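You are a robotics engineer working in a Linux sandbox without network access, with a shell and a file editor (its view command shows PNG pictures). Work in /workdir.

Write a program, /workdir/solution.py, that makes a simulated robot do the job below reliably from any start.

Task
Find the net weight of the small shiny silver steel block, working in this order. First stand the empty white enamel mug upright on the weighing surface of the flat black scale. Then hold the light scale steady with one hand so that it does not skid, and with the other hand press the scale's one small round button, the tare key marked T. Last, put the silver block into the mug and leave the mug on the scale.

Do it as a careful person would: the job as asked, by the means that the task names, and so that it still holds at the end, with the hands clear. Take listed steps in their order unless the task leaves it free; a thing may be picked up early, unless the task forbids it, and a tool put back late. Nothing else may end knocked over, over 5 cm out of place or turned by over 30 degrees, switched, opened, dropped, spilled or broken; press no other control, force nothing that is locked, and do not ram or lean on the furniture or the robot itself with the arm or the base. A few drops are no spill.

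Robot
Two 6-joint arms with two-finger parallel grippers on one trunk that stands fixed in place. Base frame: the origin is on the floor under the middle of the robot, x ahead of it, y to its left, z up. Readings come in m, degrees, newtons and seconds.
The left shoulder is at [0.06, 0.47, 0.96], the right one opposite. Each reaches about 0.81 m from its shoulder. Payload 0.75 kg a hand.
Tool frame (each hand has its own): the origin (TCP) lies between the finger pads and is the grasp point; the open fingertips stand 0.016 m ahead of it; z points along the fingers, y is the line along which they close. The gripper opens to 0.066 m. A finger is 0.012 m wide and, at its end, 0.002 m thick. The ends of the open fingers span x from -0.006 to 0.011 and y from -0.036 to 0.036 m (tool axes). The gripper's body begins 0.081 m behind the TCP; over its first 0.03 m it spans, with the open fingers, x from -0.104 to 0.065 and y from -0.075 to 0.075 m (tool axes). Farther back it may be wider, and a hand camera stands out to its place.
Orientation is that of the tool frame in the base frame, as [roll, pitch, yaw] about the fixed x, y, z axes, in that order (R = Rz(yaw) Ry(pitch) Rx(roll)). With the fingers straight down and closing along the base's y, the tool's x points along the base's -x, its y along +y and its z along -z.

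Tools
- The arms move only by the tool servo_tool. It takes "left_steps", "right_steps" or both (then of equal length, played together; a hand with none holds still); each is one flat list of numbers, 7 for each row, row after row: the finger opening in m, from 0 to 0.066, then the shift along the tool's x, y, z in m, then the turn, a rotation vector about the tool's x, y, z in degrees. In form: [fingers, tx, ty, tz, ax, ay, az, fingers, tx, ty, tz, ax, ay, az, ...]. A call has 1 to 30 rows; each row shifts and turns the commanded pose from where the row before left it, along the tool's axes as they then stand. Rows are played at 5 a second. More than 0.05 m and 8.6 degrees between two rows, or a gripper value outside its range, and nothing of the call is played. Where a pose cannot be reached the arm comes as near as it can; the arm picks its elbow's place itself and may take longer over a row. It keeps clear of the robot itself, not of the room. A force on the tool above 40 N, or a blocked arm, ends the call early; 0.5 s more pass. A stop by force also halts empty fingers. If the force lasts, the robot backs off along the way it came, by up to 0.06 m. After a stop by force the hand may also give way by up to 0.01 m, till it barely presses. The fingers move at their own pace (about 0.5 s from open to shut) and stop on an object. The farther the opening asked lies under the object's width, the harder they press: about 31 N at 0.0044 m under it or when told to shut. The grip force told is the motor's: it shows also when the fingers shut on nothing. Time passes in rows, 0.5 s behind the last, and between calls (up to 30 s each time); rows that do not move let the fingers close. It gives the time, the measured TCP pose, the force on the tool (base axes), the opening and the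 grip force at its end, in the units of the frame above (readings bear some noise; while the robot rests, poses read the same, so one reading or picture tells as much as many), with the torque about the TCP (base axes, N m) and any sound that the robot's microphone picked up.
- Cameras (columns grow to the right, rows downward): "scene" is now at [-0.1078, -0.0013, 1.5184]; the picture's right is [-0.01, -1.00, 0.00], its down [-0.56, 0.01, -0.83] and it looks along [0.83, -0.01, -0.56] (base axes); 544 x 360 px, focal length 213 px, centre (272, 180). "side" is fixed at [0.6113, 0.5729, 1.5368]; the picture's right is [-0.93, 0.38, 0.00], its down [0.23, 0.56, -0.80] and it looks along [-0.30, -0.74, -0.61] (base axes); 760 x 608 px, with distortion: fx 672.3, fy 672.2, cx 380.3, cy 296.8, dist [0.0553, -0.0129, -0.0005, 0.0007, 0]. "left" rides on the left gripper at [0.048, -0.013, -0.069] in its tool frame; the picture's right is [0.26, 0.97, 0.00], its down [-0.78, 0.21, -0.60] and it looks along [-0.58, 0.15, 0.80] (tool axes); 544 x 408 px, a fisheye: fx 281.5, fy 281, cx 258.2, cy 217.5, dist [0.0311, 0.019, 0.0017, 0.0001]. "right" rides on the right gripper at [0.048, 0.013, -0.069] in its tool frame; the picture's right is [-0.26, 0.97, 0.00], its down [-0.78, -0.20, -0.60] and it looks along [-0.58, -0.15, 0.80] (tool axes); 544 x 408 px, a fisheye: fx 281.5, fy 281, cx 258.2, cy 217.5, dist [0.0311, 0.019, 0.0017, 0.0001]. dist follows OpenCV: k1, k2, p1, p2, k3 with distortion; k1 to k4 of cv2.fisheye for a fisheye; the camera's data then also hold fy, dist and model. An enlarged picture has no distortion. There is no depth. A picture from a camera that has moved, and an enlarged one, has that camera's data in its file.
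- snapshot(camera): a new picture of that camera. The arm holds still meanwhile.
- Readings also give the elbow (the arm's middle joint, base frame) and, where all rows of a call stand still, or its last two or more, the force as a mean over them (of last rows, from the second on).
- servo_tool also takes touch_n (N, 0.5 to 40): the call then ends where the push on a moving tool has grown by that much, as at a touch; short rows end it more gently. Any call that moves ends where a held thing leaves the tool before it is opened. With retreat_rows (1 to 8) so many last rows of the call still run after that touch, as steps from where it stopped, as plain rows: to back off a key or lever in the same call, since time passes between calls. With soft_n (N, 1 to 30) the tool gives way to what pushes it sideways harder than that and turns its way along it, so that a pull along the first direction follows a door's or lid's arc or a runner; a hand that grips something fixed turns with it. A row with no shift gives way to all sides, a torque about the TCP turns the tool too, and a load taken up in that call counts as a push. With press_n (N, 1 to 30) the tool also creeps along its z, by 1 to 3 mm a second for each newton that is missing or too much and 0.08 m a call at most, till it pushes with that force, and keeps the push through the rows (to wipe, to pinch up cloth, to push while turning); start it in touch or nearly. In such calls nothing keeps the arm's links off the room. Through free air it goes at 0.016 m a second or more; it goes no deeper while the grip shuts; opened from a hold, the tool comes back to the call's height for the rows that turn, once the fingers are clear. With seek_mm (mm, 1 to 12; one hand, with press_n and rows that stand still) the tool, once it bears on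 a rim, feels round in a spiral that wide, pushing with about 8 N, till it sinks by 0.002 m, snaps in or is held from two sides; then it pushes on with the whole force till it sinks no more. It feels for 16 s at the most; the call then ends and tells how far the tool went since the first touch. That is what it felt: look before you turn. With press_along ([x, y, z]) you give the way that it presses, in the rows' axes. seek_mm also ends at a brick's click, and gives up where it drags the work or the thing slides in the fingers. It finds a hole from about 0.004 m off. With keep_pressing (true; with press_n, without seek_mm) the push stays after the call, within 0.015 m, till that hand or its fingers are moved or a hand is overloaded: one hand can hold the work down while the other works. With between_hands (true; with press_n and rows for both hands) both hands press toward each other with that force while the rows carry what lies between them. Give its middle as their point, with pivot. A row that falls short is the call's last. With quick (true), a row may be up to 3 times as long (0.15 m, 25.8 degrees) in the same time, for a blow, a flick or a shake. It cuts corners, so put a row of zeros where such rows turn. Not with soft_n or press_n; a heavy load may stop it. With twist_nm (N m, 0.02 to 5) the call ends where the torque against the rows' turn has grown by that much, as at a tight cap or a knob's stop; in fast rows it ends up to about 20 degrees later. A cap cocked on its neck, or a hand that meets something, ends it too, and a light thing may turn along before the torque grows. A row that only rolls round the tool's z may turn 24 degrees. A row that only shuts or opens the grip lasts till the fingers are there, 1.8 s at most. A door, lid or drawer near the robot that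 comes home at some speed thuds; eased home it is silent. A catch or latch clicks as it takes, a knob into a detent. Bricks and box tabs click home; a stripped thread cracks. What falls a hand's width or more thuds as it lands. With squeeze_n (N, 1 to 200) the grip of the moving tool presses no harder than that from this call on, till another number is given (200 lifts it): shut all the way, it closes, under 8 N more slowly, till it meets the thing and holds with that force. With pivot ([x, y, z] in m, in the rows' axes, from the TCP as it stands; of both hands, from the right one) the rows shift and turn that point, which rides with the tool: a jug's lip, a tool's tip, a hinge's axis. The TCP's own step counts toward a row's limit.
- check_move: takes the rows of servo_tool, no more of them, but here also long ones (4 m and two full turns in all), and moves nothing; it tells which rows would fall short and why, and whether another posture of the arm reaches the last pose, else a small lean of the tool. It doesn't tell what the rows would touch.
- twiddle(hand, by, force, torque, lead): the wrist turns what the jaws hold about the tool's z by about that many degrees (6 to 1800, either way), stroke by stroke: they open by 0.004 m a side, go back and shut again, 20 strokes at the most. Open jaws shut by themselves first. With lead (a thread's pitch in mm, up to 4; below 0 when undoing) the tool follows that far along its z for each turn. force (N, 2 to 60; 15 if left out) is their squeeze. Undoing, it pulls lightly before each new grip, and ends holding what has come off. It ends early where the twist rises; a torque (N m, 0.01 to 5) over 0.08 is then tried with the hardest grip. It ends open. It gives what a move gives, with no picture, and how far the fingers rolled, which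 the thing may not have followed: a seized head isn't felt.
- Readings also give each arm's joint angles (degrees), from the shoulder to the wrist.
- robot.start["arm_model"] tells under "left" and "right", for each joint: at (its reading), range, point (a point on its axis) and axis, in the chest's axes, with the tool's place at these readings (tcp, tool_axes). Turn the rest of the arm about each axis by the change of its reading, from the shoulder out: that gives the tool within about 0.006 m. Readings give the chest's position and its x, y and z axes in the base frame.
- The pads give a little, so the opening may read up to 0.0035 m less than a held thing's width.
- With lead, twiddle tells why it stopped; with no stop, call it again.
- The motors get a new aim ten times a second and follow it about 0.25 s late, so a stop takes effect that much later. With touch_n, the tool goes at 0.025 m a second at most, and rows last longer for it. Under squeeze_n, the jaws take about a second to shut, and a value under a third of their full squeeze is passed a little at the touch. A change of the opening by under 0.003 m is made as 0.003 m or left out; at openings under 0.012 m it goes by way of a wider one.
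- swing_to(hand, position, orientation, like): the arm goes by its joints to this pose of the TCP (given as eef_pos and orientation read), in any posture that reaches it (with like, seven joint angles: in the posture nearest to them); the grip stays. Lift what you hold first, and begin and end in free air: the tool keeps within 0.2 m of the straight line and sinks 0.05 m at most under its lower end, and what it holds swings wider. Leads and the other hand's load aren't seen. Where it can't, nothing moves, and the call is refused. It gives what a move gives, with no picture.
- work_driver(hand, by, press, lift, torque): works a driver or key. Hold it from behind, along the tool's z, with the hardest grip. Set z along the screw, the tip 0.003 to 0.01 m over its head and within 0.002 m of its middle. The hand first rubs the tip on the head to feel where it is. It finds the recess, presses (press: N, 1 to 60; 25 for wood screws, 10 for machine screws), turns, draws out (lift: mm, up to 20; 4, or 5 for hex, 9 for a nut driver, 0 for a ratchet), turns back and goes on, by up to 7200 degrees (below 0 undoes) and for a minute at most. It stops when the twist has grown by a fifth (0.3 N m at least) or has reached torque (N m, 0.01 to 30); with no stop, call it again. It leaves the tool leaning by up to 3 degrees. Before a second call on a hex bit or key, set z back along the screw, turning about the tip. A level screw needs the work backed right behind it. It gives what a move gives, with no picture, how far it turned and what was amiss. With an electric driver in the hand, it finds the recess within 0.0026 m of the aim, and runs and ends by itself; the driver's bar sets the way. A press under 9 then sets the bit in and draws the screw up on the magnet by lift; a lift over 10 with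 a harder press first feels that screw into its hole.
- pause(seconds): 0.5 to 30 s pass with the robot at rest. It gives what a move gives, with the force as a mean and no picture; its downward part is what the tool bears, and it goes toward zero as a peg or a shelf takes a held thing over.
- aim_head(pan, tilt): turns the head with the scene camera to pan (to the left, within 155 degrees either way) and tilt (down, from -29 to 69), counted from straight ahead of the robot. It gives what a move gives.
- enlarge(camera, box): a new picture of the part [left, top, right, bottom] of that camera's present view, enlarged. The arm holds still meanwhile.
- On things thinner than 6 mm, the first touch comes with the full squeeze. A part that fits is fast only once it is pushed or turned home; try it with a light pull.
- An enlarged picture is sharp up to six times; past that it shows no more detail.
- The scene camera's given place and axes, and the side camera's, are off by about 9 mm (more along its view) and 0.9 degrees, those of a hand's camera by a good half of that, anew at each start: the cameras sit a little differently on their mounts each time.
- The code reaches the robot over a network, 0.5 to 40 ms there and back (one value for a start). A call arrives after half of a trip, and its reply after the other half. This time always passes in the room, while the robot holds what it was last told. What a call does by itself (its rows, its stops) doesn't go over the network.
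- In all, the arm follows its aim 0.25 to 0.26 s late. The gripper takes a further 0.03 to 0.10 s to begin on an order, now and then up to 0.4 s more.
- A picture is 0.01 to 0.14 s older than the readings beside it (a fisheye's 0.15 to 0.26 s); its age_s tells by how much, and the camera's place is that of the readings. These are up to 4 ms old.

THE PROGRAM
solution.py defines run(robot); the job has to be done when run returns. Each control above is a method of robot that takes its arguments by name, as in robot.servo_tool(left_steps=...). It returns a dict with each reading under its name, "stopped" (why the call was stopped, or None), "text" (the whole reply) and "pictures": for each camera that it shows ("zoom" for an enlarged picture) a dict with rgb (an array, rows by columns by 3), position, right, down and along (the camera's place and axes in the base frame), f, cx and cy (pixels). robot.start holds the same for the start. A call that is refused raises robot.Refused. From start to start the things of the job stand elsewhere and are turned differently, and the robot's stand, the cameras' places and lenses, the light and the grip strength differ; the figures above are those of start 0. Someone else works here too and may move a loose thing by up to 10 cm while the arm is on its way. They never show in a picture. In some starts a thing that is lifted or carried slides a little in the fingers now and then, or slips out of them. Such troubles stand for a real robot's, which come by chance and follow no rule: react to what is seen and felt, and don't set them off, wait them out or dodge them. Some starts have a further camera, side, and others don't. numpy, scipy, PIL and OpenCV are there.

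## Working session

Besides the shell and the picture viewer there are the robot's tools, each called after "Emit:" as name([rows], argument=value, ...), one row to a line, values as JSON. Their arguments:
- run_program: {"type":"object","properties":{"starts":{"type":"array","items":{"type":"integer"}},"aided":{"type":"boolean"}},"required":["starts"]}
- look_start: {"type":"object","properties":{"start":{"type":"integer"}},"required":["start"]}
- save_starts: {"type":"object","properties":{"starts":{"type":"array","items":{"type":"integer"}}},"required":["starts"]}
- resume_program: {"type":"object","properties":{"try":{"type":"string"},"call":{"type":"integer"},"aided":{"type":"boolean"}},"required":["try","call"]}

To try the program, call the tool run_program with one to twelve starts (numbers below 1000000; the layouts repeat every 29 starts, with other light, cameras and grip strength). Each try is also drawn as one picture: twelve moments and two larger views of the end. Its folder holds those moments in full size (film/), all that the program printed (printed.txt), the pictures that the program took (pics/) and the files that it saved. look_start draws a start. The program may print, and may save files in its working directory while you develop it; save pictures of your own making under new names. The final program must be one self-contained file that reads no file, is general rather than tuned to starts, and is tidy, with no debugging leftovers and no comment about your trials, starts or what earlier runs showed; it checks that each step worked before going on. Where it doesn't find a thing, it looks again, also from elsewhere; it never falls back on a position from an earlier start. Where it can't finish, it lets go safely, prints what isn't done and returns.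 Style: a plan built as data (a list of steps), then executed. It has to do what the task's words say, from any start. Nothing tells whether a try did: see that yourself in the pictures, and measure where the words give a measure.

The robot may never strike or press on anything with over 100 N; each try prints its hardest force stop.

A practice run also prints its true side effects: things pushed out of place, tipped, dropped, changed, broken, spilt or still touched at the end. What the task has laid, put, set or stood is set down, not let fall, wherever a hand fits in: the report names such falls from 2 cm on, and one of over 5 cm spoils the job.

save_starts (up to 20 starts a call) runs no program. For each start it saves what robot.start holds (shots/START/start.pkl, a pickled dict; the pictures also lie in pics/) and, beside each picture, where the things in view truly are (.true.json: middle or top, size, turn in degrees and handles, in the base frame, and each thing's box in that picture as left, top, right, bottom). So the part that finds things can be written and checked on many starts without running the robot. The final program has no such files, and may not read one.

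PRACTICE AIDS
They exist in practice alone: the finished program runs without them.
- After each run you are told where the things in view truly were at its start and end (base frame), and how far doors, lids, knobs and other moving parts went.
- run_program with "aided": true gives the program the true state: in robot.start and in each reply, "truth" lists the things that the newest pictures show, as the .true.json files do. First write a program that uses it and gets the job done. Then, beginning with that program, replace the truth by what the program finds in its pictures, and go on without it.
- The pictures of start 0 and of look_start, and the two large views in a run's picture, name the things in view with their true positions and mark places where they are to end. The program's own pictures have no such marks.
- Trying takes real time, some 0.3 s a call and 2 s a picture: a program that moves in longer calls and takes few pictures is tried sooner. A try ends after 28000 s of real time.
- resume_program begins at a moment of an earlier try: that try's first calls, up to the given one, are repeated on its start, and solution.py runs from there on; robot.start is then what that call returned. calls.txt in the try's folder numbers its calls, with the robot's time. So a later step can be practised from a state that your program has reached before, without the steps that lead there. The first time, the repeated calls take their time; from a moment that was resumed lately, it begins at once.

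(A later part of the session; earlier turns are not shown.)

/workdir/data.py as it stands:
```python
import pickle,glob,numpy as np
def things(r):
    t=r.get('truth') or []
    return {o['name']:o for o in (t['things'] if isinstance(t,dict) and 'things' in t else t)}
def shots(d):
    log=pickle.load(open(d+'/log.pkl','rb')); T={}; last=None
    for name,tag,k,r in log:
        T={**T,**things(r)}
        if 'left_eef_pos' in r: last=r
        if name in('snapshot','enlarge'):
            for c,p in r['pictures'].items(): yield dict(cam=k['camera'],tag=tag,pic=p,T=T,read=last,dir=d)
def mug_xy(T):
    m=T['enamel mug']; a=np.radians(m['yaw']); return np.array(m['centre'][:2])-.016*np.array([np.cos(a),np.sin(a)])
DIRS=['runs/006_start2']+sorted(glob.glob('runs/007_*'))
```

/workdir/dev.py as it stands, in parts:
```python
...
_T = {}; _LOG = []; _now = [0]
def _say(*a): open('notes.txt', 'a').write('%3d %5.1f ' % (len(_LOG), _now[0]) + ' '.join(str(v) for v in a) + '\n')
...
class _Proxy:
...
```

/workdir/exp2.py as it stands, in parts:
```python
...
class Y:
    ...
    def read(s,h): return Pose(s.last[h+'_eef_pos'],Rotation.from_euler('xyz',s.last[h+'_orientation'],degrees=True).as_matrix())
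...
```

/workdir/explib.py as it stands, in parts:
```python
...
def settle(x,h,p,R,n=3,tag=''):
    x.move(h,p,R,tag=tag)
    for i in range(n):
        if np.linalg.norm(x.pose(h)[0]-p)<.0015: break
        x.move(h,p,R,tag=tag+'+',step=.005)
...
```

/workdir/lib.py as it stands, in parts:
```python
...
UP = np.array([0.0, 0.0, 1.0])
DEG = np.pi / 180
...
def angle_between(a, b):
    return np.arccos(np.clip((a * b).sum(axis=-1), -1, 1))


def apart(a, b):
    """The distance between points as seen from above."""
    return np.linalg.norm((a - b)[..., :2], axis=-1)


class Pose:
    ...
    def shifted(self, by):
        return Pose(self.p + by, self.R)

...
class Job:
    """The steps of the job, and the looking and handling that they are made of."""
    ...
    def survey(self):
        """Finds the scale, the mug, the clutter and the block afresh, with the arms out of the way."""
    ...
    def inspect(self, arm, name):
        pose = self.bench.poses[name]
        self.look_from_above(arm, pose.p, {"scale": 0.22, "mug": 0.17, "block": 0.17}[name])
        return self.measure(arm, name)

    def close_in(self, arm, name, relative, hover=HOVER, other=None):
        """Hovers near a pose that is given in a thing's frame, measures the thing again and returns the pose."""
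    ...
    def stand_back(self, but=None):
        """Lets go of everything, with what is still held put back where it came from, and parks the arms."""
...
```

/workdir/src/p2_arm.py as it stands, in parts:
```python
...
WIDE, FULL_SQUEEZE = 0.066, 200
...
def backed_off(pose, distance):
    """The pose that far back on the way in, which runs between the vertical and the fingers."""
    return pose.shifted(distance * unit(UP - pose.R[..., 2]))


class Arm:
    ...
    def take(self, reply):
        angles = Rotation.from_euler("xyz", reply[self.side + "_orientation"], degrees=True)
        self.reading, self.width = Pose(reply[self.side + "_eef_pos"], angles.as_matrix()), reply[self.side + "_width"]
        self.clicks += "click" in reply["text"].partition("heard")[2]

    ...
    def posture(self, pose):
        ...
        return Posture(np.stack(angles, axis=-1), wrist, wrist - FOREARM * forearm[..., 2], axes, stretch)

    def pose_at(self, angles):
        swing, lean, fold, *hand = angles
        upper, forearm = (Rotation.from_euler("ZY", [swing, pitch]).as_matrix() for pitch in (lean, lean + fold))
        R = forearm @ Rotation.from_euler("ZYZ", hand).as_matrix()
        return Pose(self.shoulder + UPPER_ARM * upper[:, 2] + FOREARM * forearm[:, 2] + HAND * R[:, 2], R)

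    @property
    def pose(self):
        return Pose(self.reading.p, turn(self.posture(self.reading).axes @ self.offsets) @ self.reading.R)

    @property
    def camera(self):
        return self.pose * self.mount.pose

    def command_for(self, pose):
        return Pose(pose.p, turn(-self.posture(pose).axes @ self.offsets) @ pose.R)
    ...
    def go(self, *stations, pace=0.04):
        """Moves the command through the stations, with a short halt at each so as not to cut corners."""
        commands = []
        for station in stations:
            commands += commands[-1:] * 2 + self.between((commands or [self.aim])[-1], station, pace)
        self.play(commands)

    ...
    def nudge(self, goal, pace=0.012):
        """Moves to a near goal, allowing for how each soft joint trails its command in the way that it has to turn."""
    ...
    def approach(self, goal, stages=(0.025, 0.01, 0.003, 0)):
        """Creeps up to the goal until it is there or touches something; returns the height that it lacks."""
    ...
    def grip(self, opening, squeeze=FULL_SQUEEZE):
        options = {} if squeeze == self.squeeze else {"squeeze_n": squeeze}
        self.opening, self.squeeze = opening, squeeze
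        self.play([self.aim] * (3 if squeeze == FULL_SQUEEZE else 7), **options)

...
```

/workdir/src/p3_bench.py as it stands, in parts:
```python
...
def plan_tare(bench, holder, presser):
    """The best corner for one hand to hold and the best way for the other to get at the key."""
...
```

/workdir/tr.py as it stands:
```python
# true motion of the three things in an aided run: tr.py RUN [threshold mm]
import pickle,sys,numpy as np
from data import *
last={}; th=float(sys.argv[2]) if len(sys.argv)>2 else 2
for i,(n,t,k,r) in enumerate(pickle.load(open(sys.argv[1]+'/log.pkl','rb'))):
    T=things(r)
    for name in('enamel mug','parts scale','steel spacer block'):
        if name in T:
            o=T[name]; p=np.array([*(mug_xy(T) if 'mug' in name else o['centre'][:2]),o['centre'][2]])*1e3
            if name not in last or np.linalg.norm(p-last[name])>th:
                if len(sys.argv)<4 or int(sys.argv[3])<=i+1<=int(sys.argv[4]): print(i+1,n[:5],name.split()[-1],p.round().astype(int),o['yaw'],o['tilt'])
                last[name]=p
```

```bash
cd /workdir && cut -c1-170 runs/014_start0/notes.txt
```

```text
  6   5.0      locate scale 1.00 180/180 sd 1.7
  7   5.0      locate mug 1.00 88/88 sd 2.3
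  8   5.0      locate mug 1.00 88/88 sd 2.3
  9   5.0      locate block 1.00 44/44 sd 1.7
  9   5.0 SURVEY scale [-6.2 14.5  0. ] 0.1 mug [-6.7 10.7 -0.2] 4.0 block [-6.9 13.5  1.2] -2.9 end 0.8
 11  11.1      nudge r miss [ 0.6 -0.9 -6.7] sag [  4.4   0.5 -28.4] rot [-0.8  0.4  0.3] F [13.0, 19.8, 5.8] w 0.066
 11  11.1    travel r[t39 r23 s0.546] [ 409.    29.2 1055.8] sag [  4.4   0.5 -28.4] rot [-0.8  0.4  0.3]
 14  12.1      locate scale 1.00 167/180 sd 0.4
 14  12.1      lean r seen [-1.  -5.   3.6] sd [0.1 0.1 0.1] offs [ 0.1 -1.2 -2.  -0.9 -3.3]
 15  12.1      locate mug None
 15  12.1   MEASURE r scale scale [ 6.8 -8.2 -5.2] -1.3 mug [  6.3 -12.   -5.3] 4.0 block [ 6.  -9.2 -3.9] -2.9
 17  18.2      nudge r miss [-1.6  0.1 -2.7] sag [  2.3   1.4 -22.2] rot [0.1 0.5 0. ] F [21.2, 10.5, 7.6] w 0.066
 17  18.2    travel r[t19 r108 s0.543] [ 453.9 -193.5 1066. ] sag [  2.3   1.4 -22.2] rot [0.1 0.5 0. ]
 20  19.3      locate scale None
 21  19.3      locate mug 1.00 86/88 sd 0.2
 21  19.3   MEASURE r mug scale [ 6.8 -8.2 -5.2] -1.3 mug [-0.2 -3.1  1.9] 4.0 block [ 6.  -9.2 -3.9] -2.9
 21  19.3   plan Move 4.1 goal t22 grip t22
 23  25.0      nudge r miss [-0.   0.3 -1.4] sag [  3.1   1.  -24.8] rot [0.2 0.  0. ] F [16.7, 15.2, 4.0] w 0.066
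 23  25.0    travel r[t21 r19 s0.511] [ 437.4 -111.8 1020.3] sag [  3.1   1.  -24.8] rot [0.2 0.  0. ]
 26  26.0      locate scale 1.00 94/180 sd 0.7
 26  26.0      lean r seen [-0.6 -0.3 -0.3] sd [0.2 0.2 0.2] offs [ 0.1 -1.2 -2.3 -0.9 -3.1]
 27  26.0      locate mug 1.00 77/88 sd 0.2
 27  26.0   MEASURE r mug scale [ 5.  -6.4 -1.8] -1.3 mug [ 0.6 -7.3 -3.6] 4.0 block [ 4.3 -7.4 -0.6] -2.9
 28  27.5    grip r (0.044,) w 0.044 0.1 sag [  2.1   0.2 -25.5]
 29  28.6      nudge r miss [-1.  -0.4  3.7] sag [-1.7 -0.2 -1.1] rot [ 0.2 -0.3 -0. ] F [1.1, 2.7, 6.0] w 0.044
 30  29.7      nudge r miss [-0.5 -0.7 -0.8] sag [-1.9 -0.7 -1.2] rot [ 0.3  0.2 -0.1] F [1.1, 2.5, 5.9] w 0.044
 31  30.6      nudge r miss [-0.5 -1.6 -3. ] sag [-0.5 -2.6 -2.1] rot [-0.1  0.4 -0.2] F [2.1, 1.3, 6.1] w 0.044
 32  31.5      nudge r miss [-1.3  0.5 -4.5] sag [-2.7 -3.  -8.6] rot [-0.2  0.3 -0.2] F [-12.6, -13.6, -3.4] w 0.044
 33  32.4      nudge r miss [ 0.5  1.4 -0.9] sag [ -2.6  -0.8 -22.8] rot [ 0.3 -0.1 -0.3] F [2.6, 2.9, -1.9] w 0.044
 34  33.3      nudge r miss [ 1.4  0.1 -0.8] sag [ -1.1  -0.7 -23.5] rot [ 0.1 -0.2  0.2] F [3.6, 4.5, -2.5] w 0.044
 35  34.2      nudge r miss [-0.6 -0.8 -1. ] sag [ -0.4  -2.8 -24.5] rot [-0.   0.3 -0.3] F [-0.2, -1.8, -7.0] w 0.044
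 36  35.7    grip r (0,) w 0.004 31.1 sag [ -0.9  -2.1 -24. ]
 37  37.1      nudge r miss [-0.5  0.4 -7.2] sag [  0.9  -0.6 -31.1] rot [-0.2  0.6 -0.1] F [-0.6, 1.3, -9.3] w 0.004
 38  38.6      nudge r miss [0.7 0.3 1.1] sag [  0.8  -2.5 -10.7] rot [ 0.3  0.  -0.4] F [-14.3, -16.5, -7.8] w 0.004
 39  40.1      nudge r miss [-1.3 -0.  -0.9] sag [  0.1  -2.3 -11.4] rot [ 0.  -0.3  0.2] F [-17.6, -19.4, -9.5] w 0.004
 40  41.2      nudge r miss [-1.8  0.6 -9.8] sag [ -1.1   1.4 -28.8] rot [-0.8  0.9 -0.1] F [19.0, 21.6, 4.1] w 0.004
 41  42.1      nudge r miss [-0.7  0.3 -2.4] sag [ -1.4   2.  -31.2] rot [-0.1  0.3 -0.2] F [18.0, 21.0, 2.8] w 0.004
 42  43.2      nudge r miss [-1.3  2.   2.4] sag [-0.9 -0.6 -3.4] rot [ 0.3 -0.2  0.3] F [1.5, 1.9, 4.9] w 0.004
 43  44.1      nudge r miss [-1.3  0.8  0. ] sag [-2.2  0.2 -3.4] rot [ 0.1 -0.1  0.4] F [2.2, 3.3, 7.4] w 0.004
 44  45.0      nudge r miss [-1.   0.8  2.7] sag [-3.2  0.8 -0.8] rot [ 0.3 -0.1  0. ] F [0.0, 0.1, 9.6] w 0.004
 45  45.9      nudge r miss [0.1 1.5 2.8] sag [-3.2  2.2  2. ] rot [ 0.5 -0.2 -0.2] F [4.8, 7.8, 14.9] w 0.004
 46  46.8      nudge r miss [-0.1  1.8  2.6] sag [-2.1  4.9  5. ] rot [ 0.7 -0.2 -0.1] F [7.0, 10.5, 14.4] w 0.004
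 47  48.1    grip r (np.float64(0.03),) w 0.03 0.1 sag [-2.3  0.  -6.4]
 52  59.8      nudge l miss [ 0.2 -0.7 -4.7] sag [  3.8   0.4 -21. ] rot [ 0.3  0.4 -0.2] F [20.5, -12.1, 7.7] w 0.066
 52  59.8    travel l[t19 r-151 s0.543] [ 488.6  156.5 1046. ] sag [  3.8   0.4 -21. ] rot [ 0.3  0.4 -0.2]
 55  60.8      locate scale 1.00 135/180 sd 0.4
 55  60.8      lean l seen [-1.6  0.1 -2.4] sd [0.3 0.2 0.1] offs [-0.2 -0.4 -1.7 -0.1  1.6]
 56  60.8      locate mug 1.00 65/88 sd 0.8
 56  60.8   MEASURE l scale scale [-0.8 -0.5 -3.6] -0.6 mug [-2.3 -1.9 -4.7] 1.0 block [-1.5 -1.4 -2.4] -2.9
 59  73.5      nudge l miss [ 0.  -1.2 -9. ] sag [  1.3  -4.1 -28.5] rot [ 0.7  0.5 -0. ] F [20.6, -29.7, 12.3] w 0.066
 59  73.5    travel l[t20 r165 s0.589] [ 406.7    2.  1055.3] sag [  1.3  -4.1 -28.5] rot [ 0.7  0.5 -0. ]
 62  74.5      locate scale 1.00 59/180 sd 0.7
 63  74.5      locate mug 1.00 88/88 sd 0.2
 63  74.5   MEASURE l mug scale [-0.8 -0.5 -3.6] -0.6 mug [ 0.2 -2.1 -1.7] 1.0 block [-1.5 -1.4 -2.4] -2.9
 63  74.5   plan Move 1.5 goal t30 grip t30
 65  82.5      nudge l miss [ 0.8 -1.9 -3.6] sag [  3.2  -3.1 -30.1] rot [0.5 0.5 0.1] F [20.1, -24.7, 6.3] w 0.066
 65  82.5    travel l[t30 r-24 s0.562] [ 463.3   16.5 1015.4] sag [  3.2  -3.1 -30.1] rot [0.5 0.5 0.1]
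 68  83.5      locate scale 1.00 105/180 sd 1.5
 68  83.5      lean l seen [-0.4  0.2 -0.8] sd [0.2 0.3 0.1] offs [-0.2 -0.4 -1.8 -0.2  1.6]
 69  83.5      locate mug 0.99 77/88 sd 0.2
 69  83.5   MEASURE l mug scale [ 0.3 -1.8  0.8] 0.1 mug [-0.3 -2.8 -1.6] 1.0 block [-0.4 -2.7  2. ] -2.9
 70  85.0    grip l (0.044,) w 0.044 0.2 sag [  3.3  -2.6 -29.3]
 71  86.1      nudge l miss [-1.3  0.3 -5.1] sag [-0.9 -1.  -5. ] rot [ 0.5  0.6 -0. ] F [3.4, -5.4, 7.1] w 0.044
 72  87.0      nudge l miss [-0.3  0.8 -4.2] sag [-1.3 -0.1 -5.3] rot [-0.  -0.  -0.1] F [2.0, -5.0, 6.5] w 0.044
 73  87.9      nudge l miss [ 0.5  0.9 -4.1] sag [ -1.1   1.6 -11.3] rot [0.3 0.2 0.2] F [-16.2, 21.6, -6.5] w 0.044
 74  88.8      nudge l miss [ 0.1  0.2 -0.7] sag [ 0.   0.6 -6.2] rot [0.1 0.  0.1] F [2.4, -2.4, 6.7] w 0.044
 75  89.7      nudge l miss [-1.7  0.2 -1.3] sag [-1.5  1.  -7. ] rot [ 0.2  0.5 -0.4] F [-3.5, 3.1, 2.5] w 0.044
 76  90.6      nudge l miss [ 0.9  0.3 -0.6] sag [ -1.7   2.7 -11.4] rot [ 0.  -0.2  0.2] F [-7.2, 9.8, 0.4] w 0.044
 77  92.1    grip l (0,) w 0.0052 31.2 sag [ -1.6   0.7 -10.7]
 78  93.5      nudge l miss [-1.1  2.1 -7.8] sag [ -1.9   2.  -17.6] rot [ 0.8  0.4 -0.4] F [-15.8, 20.5, -10.1] w 0.005
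 79  94.5      nudge l miss [ -0.9   0.1 -12.1] sag [ -0.3  -2.6 -34. ] rot [ 1.1  1.  -0.4] F [20.9, -25.9, 5.0] w 0.005
 80  96.0      nudge l miss [ 0.2 -0.5 -1.7] sag [  1.   -3.9 -33.1] rot [-0.1  0.1  0.3] F [21.2, -21.7, 4.2] w 0.005
 81  97.5      nudge l miss [0.1 2.4 0. ] sag [  1.6  -1.4 -31.9] rot [ 0.2 -0.3 -0.2] F [21.1, -17.8, 4.0] w 0.005
 82  98.4      nudge l miss [-0.5  1.1 -3.9] sag [  2.    0.1 -30.5] rot [ 0.4  0.2 -0.1] F [21.7, -16.5, 4.1] w 0.005
 83  99.3      nudge l miss [-0.4  1.1 -1. ] sag [-0.9  0.6 -6.2] rot [ 0.   0.4 -0.1] F [3.6, -4.1, 6.3] w 0.005
 84 100.2      nudge l miss [ 0.7  1.3 -1. ] sag [ 0.2  1.5 -6.1] rot [0.1 0.1 0.5] F [3.6, -2.3, 6.6] w 0.005
 85 101.1      nudge l miss [ 0.3 -0.8  1.3] sag [ 0.9  1.1 -4. ] rot [-0.4 -0.2  0.2] F [9.2, -6.8, 9.3] w 0.005
 86 102.0      nudge l miss [ 0.3 -0.8  0.7] sag [ 1.2  0.2 -3.2] rot [-0.5 -0.2  0.3] F [-1.1, 3.9, 2.1] w 0.005
 87 103.8    grip l (np.float64(0.03),) w 0.03 0.1 sag [ 1.   0.1 -3.1]
 92 108.9      locate scale 0.86 154/180 sd 1.8
 93 108.9      locate mug 0.98 86/88 sd 2.6
 94 108.9      locate block 1.00 44/44 sd 1.7
 94 108.9 SURVEY scale [-5.5 14.6  0. ] 0.1 mug [-1.1 13.4 -0.3] -7.3 block [-6.  13.6  1.2] -3.3 end 4.7
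 94 108.9   plan Tare 2.7
 96 115.2      nudge r miss [ 1.1  0.1 -5.9] sag [  5.1   1.3 -27.9] rot [-0.5  0.6 -0.3] F [18.8, 19.3, 6.9] w 0.066
 96 115.2    travel r[t39 r-15 s0.548] [ 453.     1.7 1055.8] sag [  5.1   1.3 -27.9] rot [-0.5  0.6 -0.3]
 99 116.2      locate scale 1.00 118/180 sd 0.4
 99 116.2      lean r seen [-0.1 -0.4  0.7] sd [0.2 0.3 0.2] offs [ 0.1 -1.3 -2.2 -0.8 -3.4]
100 116.2      locate mug 1.00 88/88 sd 1.1
100 116.2   MEASURE r scale scale [ 4.2 -5.7 -1.4] -0.6 mug [ 6.6 -6.2 -2.3] -7.3 block [ 3.7 -6.7 -0.2] -3.3
105 127.7      nudge l miss [ 0.2 -1.7 -5. ] sag [  2.9  -2.  -21.1] rot [ 0.6  0.6 -0.1] F [22.1, -13.8, 8.8] w 0.066
105 127.7    travel l[t19 r-151 s0.543] [ 487.8  157.3 1046.4] sag [  2.9  -2.  -21.1] rot [ 0.6  0.6 -0.1]
108 128.7      locate scale 1.00 111/180 sd 0.4
108 128.7      lean l seen [-0.1  0.2  0.1] sd [0.3 0.2 0.1] offs [-0.2 -0.3 -1.9 -0.1  1.6]
109 128.7      locate mug 1.00 71/88 sd 0.2
109 128.7   MEASURE l scale scale [-0.8 -1.  -3.2] -0.6 mug [ 0.3 -1.5 -2.7] -7.3 block [-1.3 -2.  -2. ] -3.3
109 128.7   plan Tare 2.6
111 136.8      nudge l miss [ 0.1 -0.6  4.3] sag [  0.5  -0.  -12.9] rot [-0.  -0.3 -0.4] F [14.6, -8.7, 3.9] w 0.066
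111 136.8    travel l[t9 r28 s0.467] [435.  218.8 967.9] sag [  0.5  -0.  -12.9] rot [-0.  -0.3 -0.4]
114 137.8      locate scale 1.00 50/180 sd 1.2
115 137.8      locate mug 0.70 62/88 sd 1.2
115 137.8   MEASURE l scale scale [ 1.   0.2 -2.4] 0.2 mug [ 2.6 -3.7 -2.1] -7.3 block [ 0.5 -0.8 -1.2] -3.3
116 139.1      nudge l miss [-0.2 -0.3  2.1] sag [-0.4  0.2 -0.8] rot [-0.2 -0.1 -0.4] F [2.9, -2.9, 7.2] w 0.066
117 140.2      nudge l miss [-0.4 -0.3  1. ] sag [-0.5  0.3  0.1] rot [ 0.  -0.2  0.3] F [5.1, -1.8, 8.3] w 0.066
118 141.1      nudge l miss [ 0.7  0.1 -1. ] sag [ 0.1  0.2 -0.8] rot [0.2 0.1 0.3] F [3.2, -3.3, 7.0] w 0.066
119 142.0      nudge l miss [-0.3  0.2  0.6] sag [-0.1  0.4 -0.2] rot [-0.1  0.3 -0.3] F [3.4, -3.6, 6.4] w 0.066
120 145.3    grip l (0, 4) w 0.046 2.2 sag [-1.4  1.4 -3.8]
122 150.7      nudge r miss [ 0.3 -1.   0.2] sag [  2.7  -1.9 -24. ] rot [-0.4  0.  -0.1] F [12.6, 16.1, 3.0] w 0.066
122 150.7    travel r[t41 r22 s0.541] [416.3  67.5 977. ] sag [  2.7  -1.9 -24. ] rot [-0.4  0.  -0.1]
125 151.8      locate scale 0.97 72/180 sd 1.4
126 151.8      locate mug 0.92 81/88 sd 2.4
126 151.8   MEASURE r scale scale [ 4.6 -7.1 -0.2] -0.7 mug [ 8.2 -8.6 -1.8] -7.3 block [ 5.1 -9.1  1. ] -3.3
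127 153.4    grip r (0,) w 0.0 22.8 sag [  1.1  -0.8 -25.1]
129 155.5      nudge r miss [ 0.1 -0.4  1.5] sag [-2.6  0.1 -4.8] rot [-0.1  0.  -0.1] F [-2.6, -3.0, 4.1] w 0.0
130 156.6      nudge r miss [1.4 2.1 3.8] sag [-1.2 -2.5 -9. ] rot [ 0.5 -0.5 -0.3] F [-8.7, -13.0, 0.5] w 0.0
131 157.5      nudge r miss [-1.7  1.4  1.2] sag [-1.2  1.1 -4.8] rot [0.3 0.2 0.5] F [0.9, 3.1, 3.7] w 0.0
132 158.4      nudge r miss [-0.3 -1.5 -2.1] sag [-1.5 -0.4 -6.4] rot [-0.3  0.2  0.3] F [0.7, 0.3, 5.5] w 0.0
133 159.4      nudge r miss [ 0.9  0.3 -0. ] sag [ -1.5  -2.7 -11.9] rot [ 0.1 -0.1 -0.4] F [-8.7, -11.9, 1.6] w 0.0
134 160.3      nudge r miss [-0.1  1.1  3.1] sag [-1.6 -1.8 -8. ] rot [ 0.6 -0.1 -0. ] F [-7.6, -9.8, 1.5] w 0.0
135 161.2      nudge r miss [-0.4  0.9 -1.4] sag [-1.9 -0.9 -9.4] rot [ 0.2  0.1 -0.1] F [-4.8, -6.4, 3.7] w 0.0
136 162.1      nudge r miss [ 0.7 -0.2 -1.9] sag [ -1.3  -1.  -31.6] rot [-0.1 -0.3 -0. ] F [10.4, 13.8, -2.8] w 0.0
137 163.0      nudge r miss [-0.3 -0.8 -2.9] sag [ -1.6  -1.7 -34.4] rot [-0.4  0.  -0. ] F [4.5, 6.0, -5.6] w 0.0
138 163.9      nudge r miss [-1.   0.2 -1.6] sag [ -3.8  -2.5 -37.5] rot [-0.   0.4  0. ] F [1.5, 3.1, -5.1] w 0.0
139 164.9      nudge r miss [ 0.7 -0.2  1.3] sag [ -2.3  -0.4 -30.4] rot [ 0.2 -0.3 -0. ] F [10.1, 14.3, 0.1] w 0.0
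140 165.8      nudge r miss [ 0.8 -0.1  1.2] sag [-2.  -1.4 -9.5] rot [ 0.4 -0.2 -0.3] F [-8.9, -10.2, -0.1] w 0.0
141 166.7      nudge r miss [ 0.4 -0.3  1.4] sag [-1.7 -1.7 -8.1] rot [ 0.2 -0.2 -0. ] F [-14.1, -18.4, -1.1] w 0.0
142 167.7      nudge r miss [ 0.1 -0.1  1.4] sag [-1.6 -1.9 -6.7] rot [-0.   0.   0.2] F [-12.5, -16.7, 0.0] w 0.0
143 168.6    !! servo_tool None : click
143 168.6      nudge r miss [0.1 0.  0.2] sag [-0.7 -0.2 -0.9] rot [ 0.2  0.2 -0.1] F [2.8, 4.2, 7.6] w 0.0
148 177.6    grip l (0.066,) w 0.066 0.0 sag [-1.8  2.9 -4.9]
153 182.9      locate scale 0.85 153/180 sd 1.8
154 182.9      locate mug 0.98 86/88 sd 2.6
155 182.9      locate block 1.00 44/44 sd 1.7
155 182.9 SURVEY scale [-5.8 14.1  0. ] -0.1 mug [-1.4 13.4 -0.3] -7.3 block [-6.  13.6  1.2] -3.3 end 7.6
157 192.5      nudge l miss [ 0.8 -0.  -8.2] sag [  5.1   1.9 -23.5] rot [ 0.6  0.8 -0.5] F [25.7, -11.8, 7.6] w 0.066
157 192.5    travel l[t20 r-126 s0.550] [ 495.   184.4 1047.8] sag [  5.1   1.9 -23.5] rot [ 0.6  0.8 -0.5]
160 193.5      locate scale 1.00 95/180 sd 0.4
160 193.5      lean l seen [-0.3  0.   0.5] sd [0.4 0.3 0.1] offs [-0.1 -0.3 -1.9 -0.2  1.6]
161 193.5      locate mug 1.00 58/88 sd 0.2
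161 193.5   MEASURE l scale scale [-1.7 -0.8 -4.1] -0.5 mug [-0.9 -1.  -4.2] -7.3 block [-1.9 -1.3 -2.9] -3.3
163 197.1      nudge l miss [-0.  -0.7 -7.2] sag [  2.3  -1.2 -20.2] rot [ 1.   1.  -0.2] F [18.1, -19.1, 3.9] w 0.066
163 197.1    travel l[t19 r-103 s0.534] [365.   61.6 991.5] sag [  2.3  -1.2 -20.2] rot [ 1.   1.  -0.2]
166 198.1      locate scale 1.00 72/180 sd 1.0
167 198.1      locate block 1.00 44/44 sd 0.2
168 198.1      locate mug None
168 198.1   MEASURE l block scale [-1.7 -0.8 -4.1] -0.5 mug [-0.9 -1.  -4.2] -7.3 block [-1.   0.4 -3. ] -1.0
168 198.1   plan Move 4.3 goal t31 grip t24
170 204.1      nudge l miss [-1.2  0.5  4.2] sag [ -2.1   0.8 -18.1] rot [-0.2 -0.3  0.1] F [14.6, -13.9, 1.6] w 0.066
170 204.1    travel l[t24 r-118 s0.498] [354.1  41.4 958.5] sag [ -2.1   0.8 -18.1] rot [-0.2 -0.3  0.1]
173 205.1      locate scale 0.79 34/180 sd 1.6
174 205.1      locate block 1.00 44/44 sd 0.2
175 205.1      locate mug None
175 205.1   MEASURE l block scale [-1.7 -0.8 -4.1] -0.5 mug [-0.9 -1.  -4.2] -7.3 block [-1.5 -0.5 -3.6] -0.7
176 206.5    grip l (np.float64(0.057999999999999996),) w 0.058 0.0 sag [ -2.7   1.  -19.7]
177 207.7      nudge l miss [-0.5 -1.3  2.8] sag [ 0.1  0.3 -2.2] rot [-0.4 -0.3 -0.4] F [3.4, -3.1, 6.8] w 0.058
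178 208.8      nudge l miss [-0.5  1.2 -0.7] sag [ 0.1  2.2 -2.9] rot [ 0.1 -0.1 -0.2] F [4.4, -2.5, 6.3] w 0.058
179 209.7      nudge l miss [ 0.8 -0.1 -0.6] sag [ 0.5  2.5 -3.6] rot [-0.1  0.3  0.2] F [1.5, -0.9, 3.3] w 0.058
180 210.6      nudge l miss [-1.4 -0.5 -1.2] sag [-0.2  1.1 -3.3] rot [ 0.2 -0.1 -0.2] F [-1.5, 2.6, 3.8] w 0.058
181 211.5      nudge l miss [-1.  -0.3 -1.4] sag [-3.5  2.1 -8. ] rot [ 0.3 -0.1 -0.3] F [-7.1, 6.4, -0.9] w 0.058
182 212.5      nudge l miss [ 0.2 -0.3 -0.7] sag [ -3.7   2.4 -21.3] rot [-0.1  0.3  0.2] F [1.0, -2.6, -4.8] w 0.058
183 213.8    grip l (0,) w 0.0294 31.4 sag [ -3.9   3.2 -21.1]
185 220.5      nudge l miss [-1.8  0.6  0.5] sag [  2.3  -2.7 -28.4] rot [ 0.2  0.3 -0.2] F [23.8, -16.6, 8.5] w 0.0294
185 220.5    travel l[t31 r5 s0.549] [ 531.3  125.6 1060.6] sag [  2.3  -2.7 -28.4] rot [ 0.2  0.3 -0.2]
188 221.5      locate scale 1.00 39/180 sd 2.1
189 221.5      locate mug 1.00 59/88 sd 0.2
189 221.5   MEASURE l mug scale [-1.7 -0.8 -4.1] -0.5 mug [-0.5 -2.2 -3.1] -7.3 block [-181.5 -107.5 -144.6] -60.7
190 223.0      nudge l miss [-0.6  0.2  1.6] sag [-1.   1.5 -4.7] rot [-0.2 -0.1 -0.1] F [5.4, -2.4, 6.6] w 0.0294
191 224.3      nudge l miss [-1.  -0.7 -2.4] sag [-1.4  0.4 -5.1] rot [-0.   0.1  0. ] F [4.9, -2.1, 6.4] w 0.0294
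192 225.4      nudge l miss [-1.3  0.9 -3.5] sag [-2.1  0.4 -4.8] rot [0.6 0.4 0.2] F [2.8, -2.9, 5.3] w 0.0294
193 226.3      nudge l miss [-1.1  0.6 -3.9] sag [-2.2  0.3 -6.7] rot [ 0.4  0.6 -0.4] F [0.0, -0.5, 4.8] w 0.0292
194 227.2      nudge l miss [ 1.   0.8 -3.3] sag [ -0.9  -0.3 -26. ] rot [ 0.2  0.1 -0.2] F [5.7, -5.0, -1.1] w 0.0294
195 228.1      nudge l miss [-0.   2.1 -3.2] sag [ -0.    2.6 -32. ] rot [ 0.4  0.5 -0.1] F [-4.6, 5.5, -10.0] w 0.0292
196 229.0      nudge l miss [-0.3  0.8 -2.6] sag [ -0.1   3.2 -34.6] rot [0.4 0.3 0.4] F [0.8, 0.3, -7.4] w 0.0294
197 230.0      nudge l miss [-0.1 -0.5 -1.8] sag [ -1.7   0.2 -36.5] rot [ 0.   0.3 -0. ] F [4.5, -5.2, -5.6] w 0.0294
198 231.3    grip l (0.0354,) w 0.0354 0.1 sag [ -1.3   0.6 -32.2]
204 238.1      locate scale 0.85 153/180 sd 1.8
205 238.1      locate mug 0.98 86/88 sd 2.6
206 238.1      locate block 0.86 30/44 sd 3.3
207 238.1      locate block 0.96 27/34 sd 3.3
207 238.1 SURVEY scale [-5.9 14.   0. ] -0.1 mug [-1.7 12.8 -0.3] -6.3 block [169.2 -49.7  -6.4] 40.1 end 9.8
207 238.1 END
```

View /workdir/runs/014_start0/film.png

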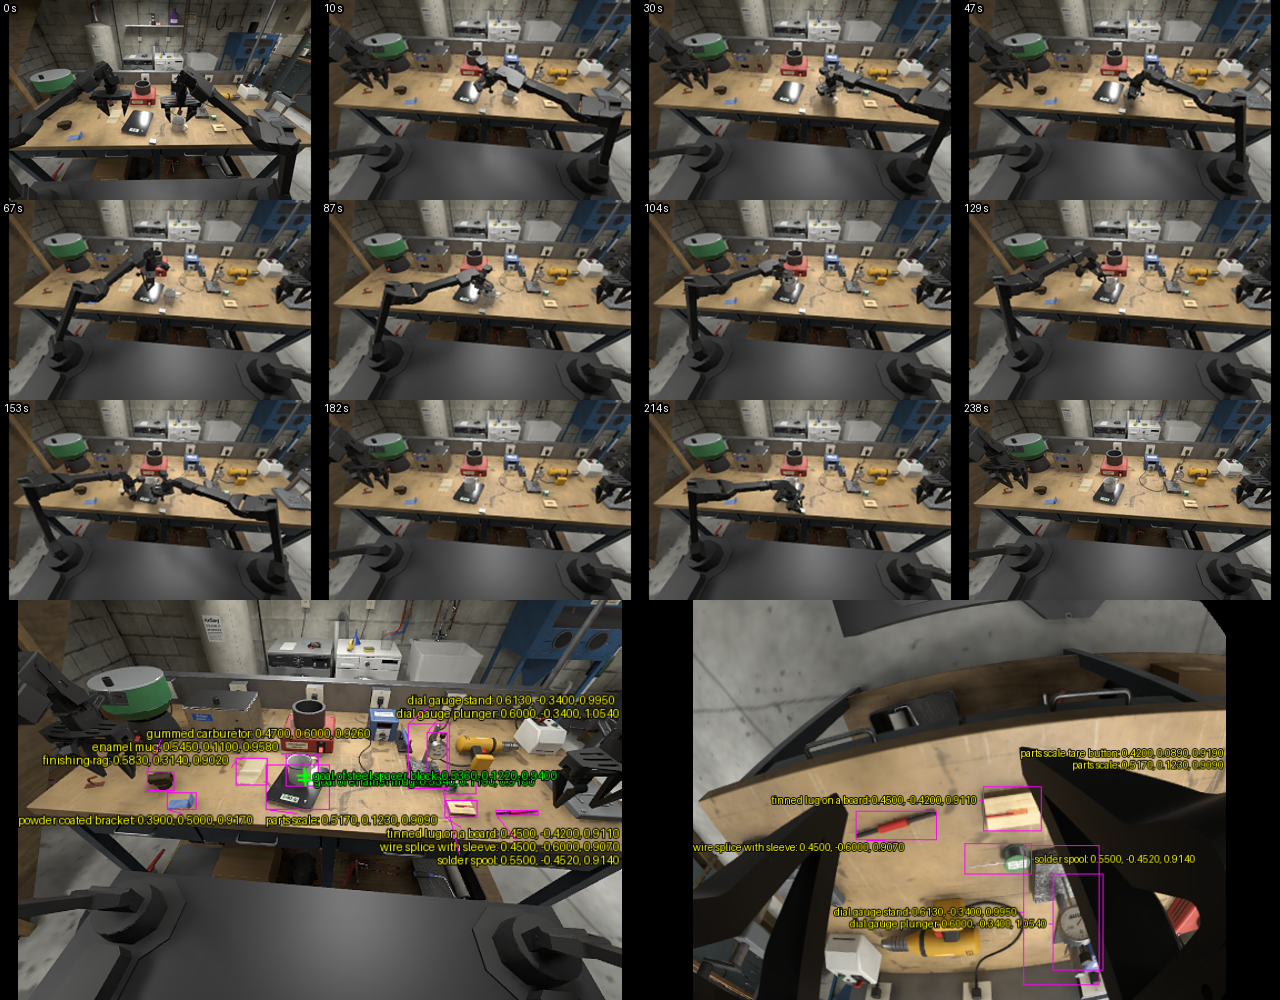

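```bash
cd /workdir && cat > nv <<'E'
#!/bin/bash
# brief notes: nv RUN [from to] (with a range: everything)
if [ -z "$2" ]; then grep -E 'SURVEY|SETBACK|plan|grip|!!|MEASURE|REFUSED|Error|READ' $1/notes.txt | sed -E 's/ +/ /g; s/np.float64//; s/sag \[[^]]*\]//' | cut -c1-140
else awk -v a=$2 -v b=$3 '$1>=a && $1<=b' $1/notes.txt | sed -E 's/ +/ /g' | cut -c1-150; fi
E
chmod +x nv; ./nv runs/014_start4; python3 tr.py runs/014_start4 3 | head -60
```

```text
 9 4.1 SURVEY scale [ 1.9 11.3 0. ] -0.4 mug [ 0.7 8.8 -0.1] -2.0 block [ 1.8 11.9 0.7] -1.3 end 1.0
 15 11.1 MEASURE l scale scale [ 2.4 3.6 -8.5] -0.4 mug [ 1.2 1.1 -8.6] -2.0 block [ 2.3 4.2 -7.8] -1.3
 21 18.7 MEASURE l mug scale [ 2.4 3.6 -8.5] -0.4 mug [ 2.3 -0. -7.1] -2.0 block [ 2.3 4.2 -7.8] -1.3
 21 18.7 plan Move 3.7 goal t36 grip t37
 27 23.3 MEASURE l mug scale [ 2.4 3.6 -8.5] -0.4 mug [ 3.2 1.7 -2. ] -2.0 block [ 2.3 4.2 -7.8] -1.3
 28 24.9 grip l (0.044,) w 0.044 0.0 
 34 31.3 grip l (0,) w 0.005 33.1 
 41 41.0 grip l ((0.03),) w 0.0302 0.7 
 48 46.0 SURVEY scale [ 1.8 11.3 0. ] -0.4 mug [ 2.3 10.2 -0.1] -6.0 block [ 1.5 11.8 0.6] 0.1 end 3.0
 48 46.0 plan Tare 0.4
 54 53.2 MEASURE l scale scale [ 2.5 3.8 -7.6] -0.3 mug [ 0.7 2.8 -6. ] -6.0 block [ 2.2 4.3 -7. ] 0.1
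 63 65.9 MEASURE r scale scale [-1.8 3.2 -0.6] 0.3 mug [-3.2 1.9 -0.8] -7.0 block [-2.1 3.7 -0. ] 0.1
 63 65.9 plan Tare 0.4
 69 70.0 MEASURE r scale scale [-2.6 4.2 -1.8] 0.7 mug [21.7 23. -4. ] -7.0 block [-2.9 4.7 -1.2] 0.1
 76 79.2 grip r (0, 4) w 0.0494 3.2 
 82 84.5 MEASURE l scale scale [ 3.7 4. -0.4] 0.1 mug [28. 22.8 -2.6] -7.0 block [6.4 6.5 1.2] 0.1
 82 84.5 SETBACK the mug has been moved
 86 91.1 grip r (0.066,) w 0.0654 0.1 
 93 97.1 SURVEY scale [ 1.4 11.6 0. ] 0.2 mug [ 2.6 9.4 -0.2] -6.0 block [ 1.2 11.7 0.4] -1.3 end 5.1
 93 97.1 plan Tare 0.4
 99 104.1 MEASURE l scale scale [ 1.7 4.1 -7.5] 0.2 mug [ 0.1 2. -7.2] -6.0 block [ 1.5 4.2 -7. ] -1.3
108 117.0 MEASURE r scale scale [-2.3 3.4 -1.6] 0.7 mug [-3.2 1. -1.1] -6.0 block [-2.5 3.5 -1.1] -1.3
108 117.0 plan Tare 0.4
114 121.3 MEASURE r scale scale [-2. 4.2 -2.3] 0.9 mug [-2.9 1.9 -1.8] -6.0 block [-2.2 4.3 -1.9] -1.3
123 132.7 grip r (0, 4) w 0.041 2.7 
129 137.9 MEASURE l scale scale [ 4. 3.6 -0.4] 0.1 mug [2.1 2.2 0. ] -6.0 block [4.8 6.7 1. ] -1.3
130 139.7 grip l (0,) w 0.0 26.1 
137 148.3 !! servo_tool None : click
139 151.2 !! servo_tool stopped in row 3 (right hand): the held thing left the tool; the commanded pose is now the measured one 
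139 151.2 SETBACK the left arm was stopped: stopped in row 3 (right hand): the held thing left the tool; the commanded pose is now the measu
143 157.8 grip r (0.066,) w 0.0659 0.0 
150 163.9 SURVEY scale [ 1.7 10.8 0. ] -0.3 mug [ 2.4 10.6 -0.5] -6.0 block [ 1.1 11.5 0.9] -1.3 end 7.2
156 174.8 MEASURE l scale scale [ 2. 3.1 -7.6] -0.3 mug [-0.4 2.4 -7.3] -6.0 block [ 1.4 3.8 -6.7] -1.3
163 180.3 MEASURE l block scale [ 2.2 4. -4.5] -0.9 mug [-0.2 3.2 -4.2] -6.0 block [ 2.1 5.6 -2.3] -0.9
163 180.3 plan Move 3.9 goal t23 grip t37
170 191.7 MEASURE l block scale [-13.5 -1.3 3.4] -1.1 mug [-15.8 -2. 3.7] -6.0 block [-5.4 -3.4 -7.7] -1.7
171 193.4 grip l ((0.057999999999999996),) w 0.0578 0.1 
177 199.9 grip l (0,) w 0.0294 33.0 
178 202.1 !! servo_tool stopped in row 5 (left hand): the held thing left the tool; the commanded pose is now the measured one 
178 202.1 SETBACK the left arm was stopped: stopped in row 5 (left hand): the held thing left the tool; the commanded pose is now the measur
185 208.3 SURVEY scale [ 1.8 10.8 0. ] -0.3 mug [ 2.6 10.6 -0.5] -6.0 block [ 0.7 11.1 0.9] -0.4 end 10.5
191 218.8 MEASURE l scale scale [ 1.2 2.9 -7.6] -0.2 mug [-0.5 2.6 -7.1] -6.0 block [ 0.1 3.2 -6.7] -0.4
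198 225.4 MEASURE l block scale [ 1.2 2.9 -7.6] -0.2 mug [-0.5 2.6 -7.1] -6.0 block [ 3.3 5.8 -0.1] -0.0
198 225.4 plan Move 3.7 goal t24 grip t39
205 235.7 MEASURE l block scale [ 1.2 2.9 -7.6] -0.2 mug [-0.5 2.6 -7.1] -6.0 block [-6.1 -3.1 -4.7] -1.1
206 237.3 grip l ((0.057999999999999996),) w 0.0579 0.1 
211 243.1 grip l (0,) w 0.0294 32.9 
217 251.1 MEASURE l mug scale [ 1.2 2.9 -7.6] -0.2 mug [ 1.2 1.5 -5.2] -6.0 block [-170.1 42.9 -129.7] -45.1
221 256.7 grip l (0.0353,) w 0.0354 0.0 
231 263.5 SURVEY scale [ 1.6 10.8 0. ] -0.3 mug [ 2.2 10.4 -0.4] -6.0 end 12.5
1 swing mug [ 419 -101  940] 138.0 0
1 swing scale [470 130 909] -173.0 0
1 swing block [339 158 907] 97.0 0
34 servo mug [ 424 -101  940] 143.0 1
35 servo mug [422 -98 977] 143.0 1
36 servo mug [437 -32 968] 163.0 3
37 servo mug [453  42 971] -175.0 4
38 servo mug [477 125 972] -153.0 7
39 servo mug [468 121 965] -152.0 7
40 servo mug [474 121 960] -152.0 7
59 servo mug [492  97 958] -153.0 0
78 servo mug [495  99 959] -153.0 1
78 servo scale [473 132 910] -173.0 1
124 servo scale [474 135 910] -172.0 1
134 servo mug [498 103 959] -154.0 1
134 servo scale [476 138 910] -173.0 1
139 servo mug [501 108 958] -154.0 0
139 servo scale [480 144 909] -172.0 0
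178 servo block [333 156 907] 96.0 0
212 servo block [ 494  113 1054] -39.0 61
213 servo block [ 498  110 1032] -40.0 63
218 servo block [505 103 994] -40.0 63
219 servo block [508 102 972] -39.0 63
220 servo block [511 100 964] -39.0 63
221 servo block [501 110 930] -23.0 0
222 servo mug [499 111 958] -154.0 0
```

```bash
cd /workdir && ./nv runs/014_start4 115 143; python3 - <<'E'
import pickle,numpy as np
from data import *
log=pickle.load(open('runs/014_start4/log.pkl','rb'))
for i,(n,t,k,r) in enumerate(log):
    if 120<=i+1<=141 and n in('servo_tool','pause'):
        o=things(r).get('parts scale'); print(i+1,n[:5],o and (o['centre'],o['yaw'],o['tilt'],o['foot_top_z']),r['right_width'],r['right_gripper_force'],r['right_eef_pos'],r['left_eef_pos'])
E
```

```text
115 122.6 nudge r miss [-3.2 1.7 2.1] sag [-4.4 0.5 -4. ] rot [ 0.4 -0.1 0.2] F [-0.8, -0.3, 5.4] w 0.0654
116 123.7 nudge r miss [ 1.7 -2.2 -3.1] sag [-4.1 -2.4 -9.1] rot [-0.3 0.1 0.2] F [-10.5, -14.6, -0.3] w 0.0654
117 124.6 nudge r miss [ 2.8 -1.1 -0.5] sag [ 0.3 -5. -28.3] rot [-0.1 -0.2 0.2] F [-0.7, -2.2, -5.5] w 0.0654
118 125.6 nudge r miss [-1.2 -1.1 1.1] sag [ 0.8 -3.7 -4.7] rot [ 0.2 -0.2 -0.3] F [3.7, 4.9, 5.7] w 0.0654
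119 126.5 nudge r miss [-0.7 -1.8 -3.3] sag [-2.7 -3.2 -7.9] rot [-0.6 0.4 0.2] F [-13.3, -19.4, -1.0] w 0.0654
120 127.5 nudge r miss [ 1.3 -0.5 -1.6] sag [ -2. -4.3 -29.2] rot [ 0.1 0. -0.2] F [5.7, 9.7, -2.4] w 0.0654
121 128.4 nudge r miss [ 1.2 -0.3 -1.2] sag [ -0.8 -4.6 -30.4] rot [ 0.1 0. -0.2] F [5.5, 6.8, -5.8] w 0.0654
122 129.4 nudge r miss [ 0.3 -0.6 -1.3] sag [ -0.4 -5.1 -31.7] rot [-0.1 0. -0. ] F [2.4, 3.6, -6.4] w 0.0654
123 132.7 grip r (0, 4) w 0.041 2.7 sag [ -1.6 -5.8 -31.4]
125 136.9 nudge l miss [-0.7 -1.8 -2.9] sag [ 1. 1.7 -0.6] rot [0.3 0.4 0. ] F [3.2, -0.7, 5.2] w 0.0659
125 136.9 travel l[t0 r-84 s0.483] [407. 216.4 979.7] sag [ 1. 1.7 -0.6] rot [0.3 0.4 0. ]
128 137.9 locate scale 1.00 57/180 sd 1.5
129 137.9 locate mug None
129 137.9 MEASURE l scale scale [ 4. 3.6 -0.4] 0.1 mug [2.1 2.2 0. ] -6.0 block [4.8 6.7 1. ] -1.3
130 139.7 grip l (0,) w 0.0 26.1 sag [ 1.1 1.3 -2.9]
132 141.9 nudge l miss [ 0.1 -0.2 1.4] sag [-0.6 -0.2 -0.6] rot [-0. 0.1 -0.1] F [2.5, -2.7, 6.6] w 0.0
133 143.0 nudge l miss [ 0.2 -0.3 0.3] sag [-0.5 -0.4 -0.4] rot [-0.1 0. -0. ] F [3.3, -1.7, 6.2] w 0.0
134 144.8 nudge l miss [-0.1 -0.1 -0.7] sag [-0.5 -0.5 -1.2] rot [-0.1 0.1 0. ] F [2.0, -1.8, 5.6] w 0.0
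135 145.7 nudge l miss [ 0.1 -0.3 0.2] sag [-0.5 -0.7 -1. ] rot [0. 0.2 0. ] F [0.2, -0.5, 4.8] w 0.0
136 147.4 nudge l miss [0.4 0.1 0.1] sag [-0.1 -0.6 -0.9] rot [-0.1 -0. -0.2] F [-0.2, 0.1, 6.4] w 0.0
137 148.3 !! servo_tool None : click
137 148.3 nudge l miss [ 0.3 0.1 -0. ] sag [ 1. -1.2 -1. ] rot [-0.1 0. 0.1] F [1.5, 0.6, 5.1] w 0.0
139 151.2 !! servo_tool stopped in row 3 (right hand): the held thing left the tool; the commanded pose is now the measured one 
139 151.2 SETBACK the left arm was stopped: stopped in row 3 (right hand): the held thing left the tool; the commanded pose is now the measured one
143 157.8 grip r (0.066,) w 0.0659 0.0 sag [ -1.7 -5.3 -28. ]
120 servo ([0.473, 0.132, 0.909], -173.0, 0, [0.9, 0.918]) 0.0654 0.1 [0.412, 0.0266, 0.9199] [0.2523, 0.4699, 1.1561]
121 servo ([0.473, 0.132, 0.909], -173.0, 0, [0.9, 0.918]) 0.0654 0.1 [0.4119, 0.0268, 0.9203] [0.2523, 0.4699, 1.1562]
122 servo ([0.473, 0.132, 0.909], -173.0, 0, [0.9, 0.918]) 0.0654 0.1 [0.411, 0.0266, 0.9203] [0.2522, 0.4699, 1.1562]
123 servo ([0.474, 0.133, 0.909], -172.0, 0, [0.9, 0.918]) 0.041 2.7 [0.4098, 0.0259, 0.9206] [0.2521, 0.47, 1.1562]
124 servo ([0.474, 0.135, 0.91], -172.0, 1, [0.9, 0.919]) 0.0378 2.6 [0.4094, 0.0262, 0.9214] [0.4067, 0.2214, 1.0709]
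125 servo ([0.474, 0.135, 0.91], -173.0, 1, [0.9, 0.92]) 0.0378 1.7 [0.4093, 0.0263, 0.9217] [0.4064, 0.2146, 0.9768]
126 pause ([0.474, 0.135, 0.91], -173.0, 1, [0.9, 0.92]) 0.0378 2.9 [0.4093, 0.0263, 0.9219] [0.4062, 0.2144, 0.9754]
130 servo ([0.474, 0.135, 0.91], -173.0, 1, [0.9, 0.92]) 0.0378 2.6 [0.4097, 0.0262, 0.9222] [0.4065, 0.2142, 0.9745]
131 pause ([0.474, 0.135, 0.91], -173.0, 1, [0.9, 0.921]) 0.0378 2.2 [0.4097, 0.0263, 0.9224] [0.4063, 0.2142, 0.9742]
132 servo ([0.474, 0.135, 0.91], -173.0, 1, [0.9, 0.921]) 0.0378 3.0 [0.4096, 0.0263, 0.9226] [0.4153, 0.2195, 0.966]
133 servo ([0.474, 0.135, 0.91], -173.0, 1, [0.9, 0.921]) 0.0378 1.9 [0.4094, 0.0261, 0.9227] [0.4153, 0.2195, 0.9498]
134 servo ([0.476, 0.138, 0.91], -173.0, 1, [0.9, 0.92]) 0.0328 2.8 [0.4094, 0.0262, 0.923] [0.4151, 0.2196, 0.9418]
135 servo ([0.476, 0.138, 0.91], -173.0, 1, [0.9, 0.92]) 0.0328 2.1 [0.4093, 0.0264, 0.9234] [0.4153, 0.2194, 0.9397]
136 servo ([0.477, 0.139, 0.91], -172.0, 1, [0.9, 0.92]) 0.0282 3.9 [0.4102, 0.0259, 0.9236] [0.4155, 0.2198, 0.9357]
137 servo ([0.477, 0.139, 0.91], -172.0, 1, [0.9, 0.921]) 0.0282 3.2 [0.4102, 0.0259, 0.9236] [0.4154, 0.2198, 0.9355]
138 pause ([0.477, 0.139, 0.91], -172.0, 1, [0.9, 0.921]) 0.0282 3.7 [0.4102, 0.0259, 0.9238] [0.4154, 0.2198, 0.9354]
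139 servo ([0.48, 0.144, 0.909], -172.0, 0, [0.9, 0.919]) 0.0117 0.1 [0.4095, 0.0263, 0.9236] [0.413, 0.2215, 0.9655]
140 servo ([0.48, 0.144, 0.909], -172.0, 0, [0.9, 0.918]) 0.0 1.5 [0.4091, 0.0257, 0.9232] [0.4116, 0.2221, 1.0008]
141 servo ([0.48, 0.144, 0.909], -172.0, 0, [0.9, 0.918]) 0.0 1.3 [0.4093, 0.0257, 0.9231] [0.2517, 0.4712, 1.1579]
```

```bash
cd /workdir
python3 - <<'E'
p='/workdir/src/p2_arm.py'; s=open(p).read()
s=s.replace('''    @property
    def touching(self):''','''    def settle(self):
        """Centres the command in the play of the joints' friction, so that the arm does not creep."""
        lag = np.array([0, -0.2 - 2 * apart(self.reading.p, self.shoulder), -0.4, 0, 0, 0]) * DEG
        self.go(self.pose_at(self.posture(self.reading).angles + lag))

    @property
    def touching(self):''')
open(p,'w').write(s)
E
cat > e9.py <<'E'
def _exp(robot):
    job = Job(robot); job.stand_back(); job.survey(); L, R = job.arms; bench = job.bench
    job.inspect(R, 'scale')
    def rep(tag):
        o = _T['parts scale']; r = _LOG[-1][3]
        _say('READ', tag, (np.array(o['centre']) * 1e3).round(), o['yaw'], o['foot_top_z'], 'w', R.width, r['right_gripper_force'], 'z %.1f' % (R.reading.p[2] * 1e3))
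    for variant in ('sq2', 'sq3-freeze', 'sq3-less', 'fixed', 'steps'):
        try:
            plan = plan_tare(bench, R, L)
            R.approach(job.close_in(R, 'scale', plan.pinch)); R.settle(); rep(variant + ' t%d' % (angle_between(plan.pinch.R[:, 2], -UP) / DEG))
            if variant == 'sq2': R.grip(0, 2)
            if variant == 'sq3-freeze': R.grip(0, 3); rep('shut'); R.grip(R.width, 3)
            if variant == 'sq3-less': R.grip(0, 3); rep('shut'); R.grip(R.width - .001, 200)
            if variant == 'fixed': R.grip(.038, 4)
            if variant == 'steps':
                for w in np.arange(.054, .03, -.0032):
                    R.grip(w, 200); rep('step %.4f' % w)
                    if _LOG[-1][3]['right_gripper_force'] > 1.5: break
            rep('gripped')
            for k in range(4):
                L.go(L.home.shifted([0.05, -0.1, 0]), L.home.shifted([0, 0, 0.001]), pace=.015); R.take(_LOG[-1][3]); rep('wait')
        except Setback as e: pass
        R.grip(WIDE); rep('open'); R.nudge(backed_off(R.pose, .045))
def run(robot):
    try: _exp(_Proxy(robot))
    finally: _pk.dump(_LOG, open('log.pkl', 'wb'))
E
./mk dev e9.py
```

```text
1210 lib.py
```

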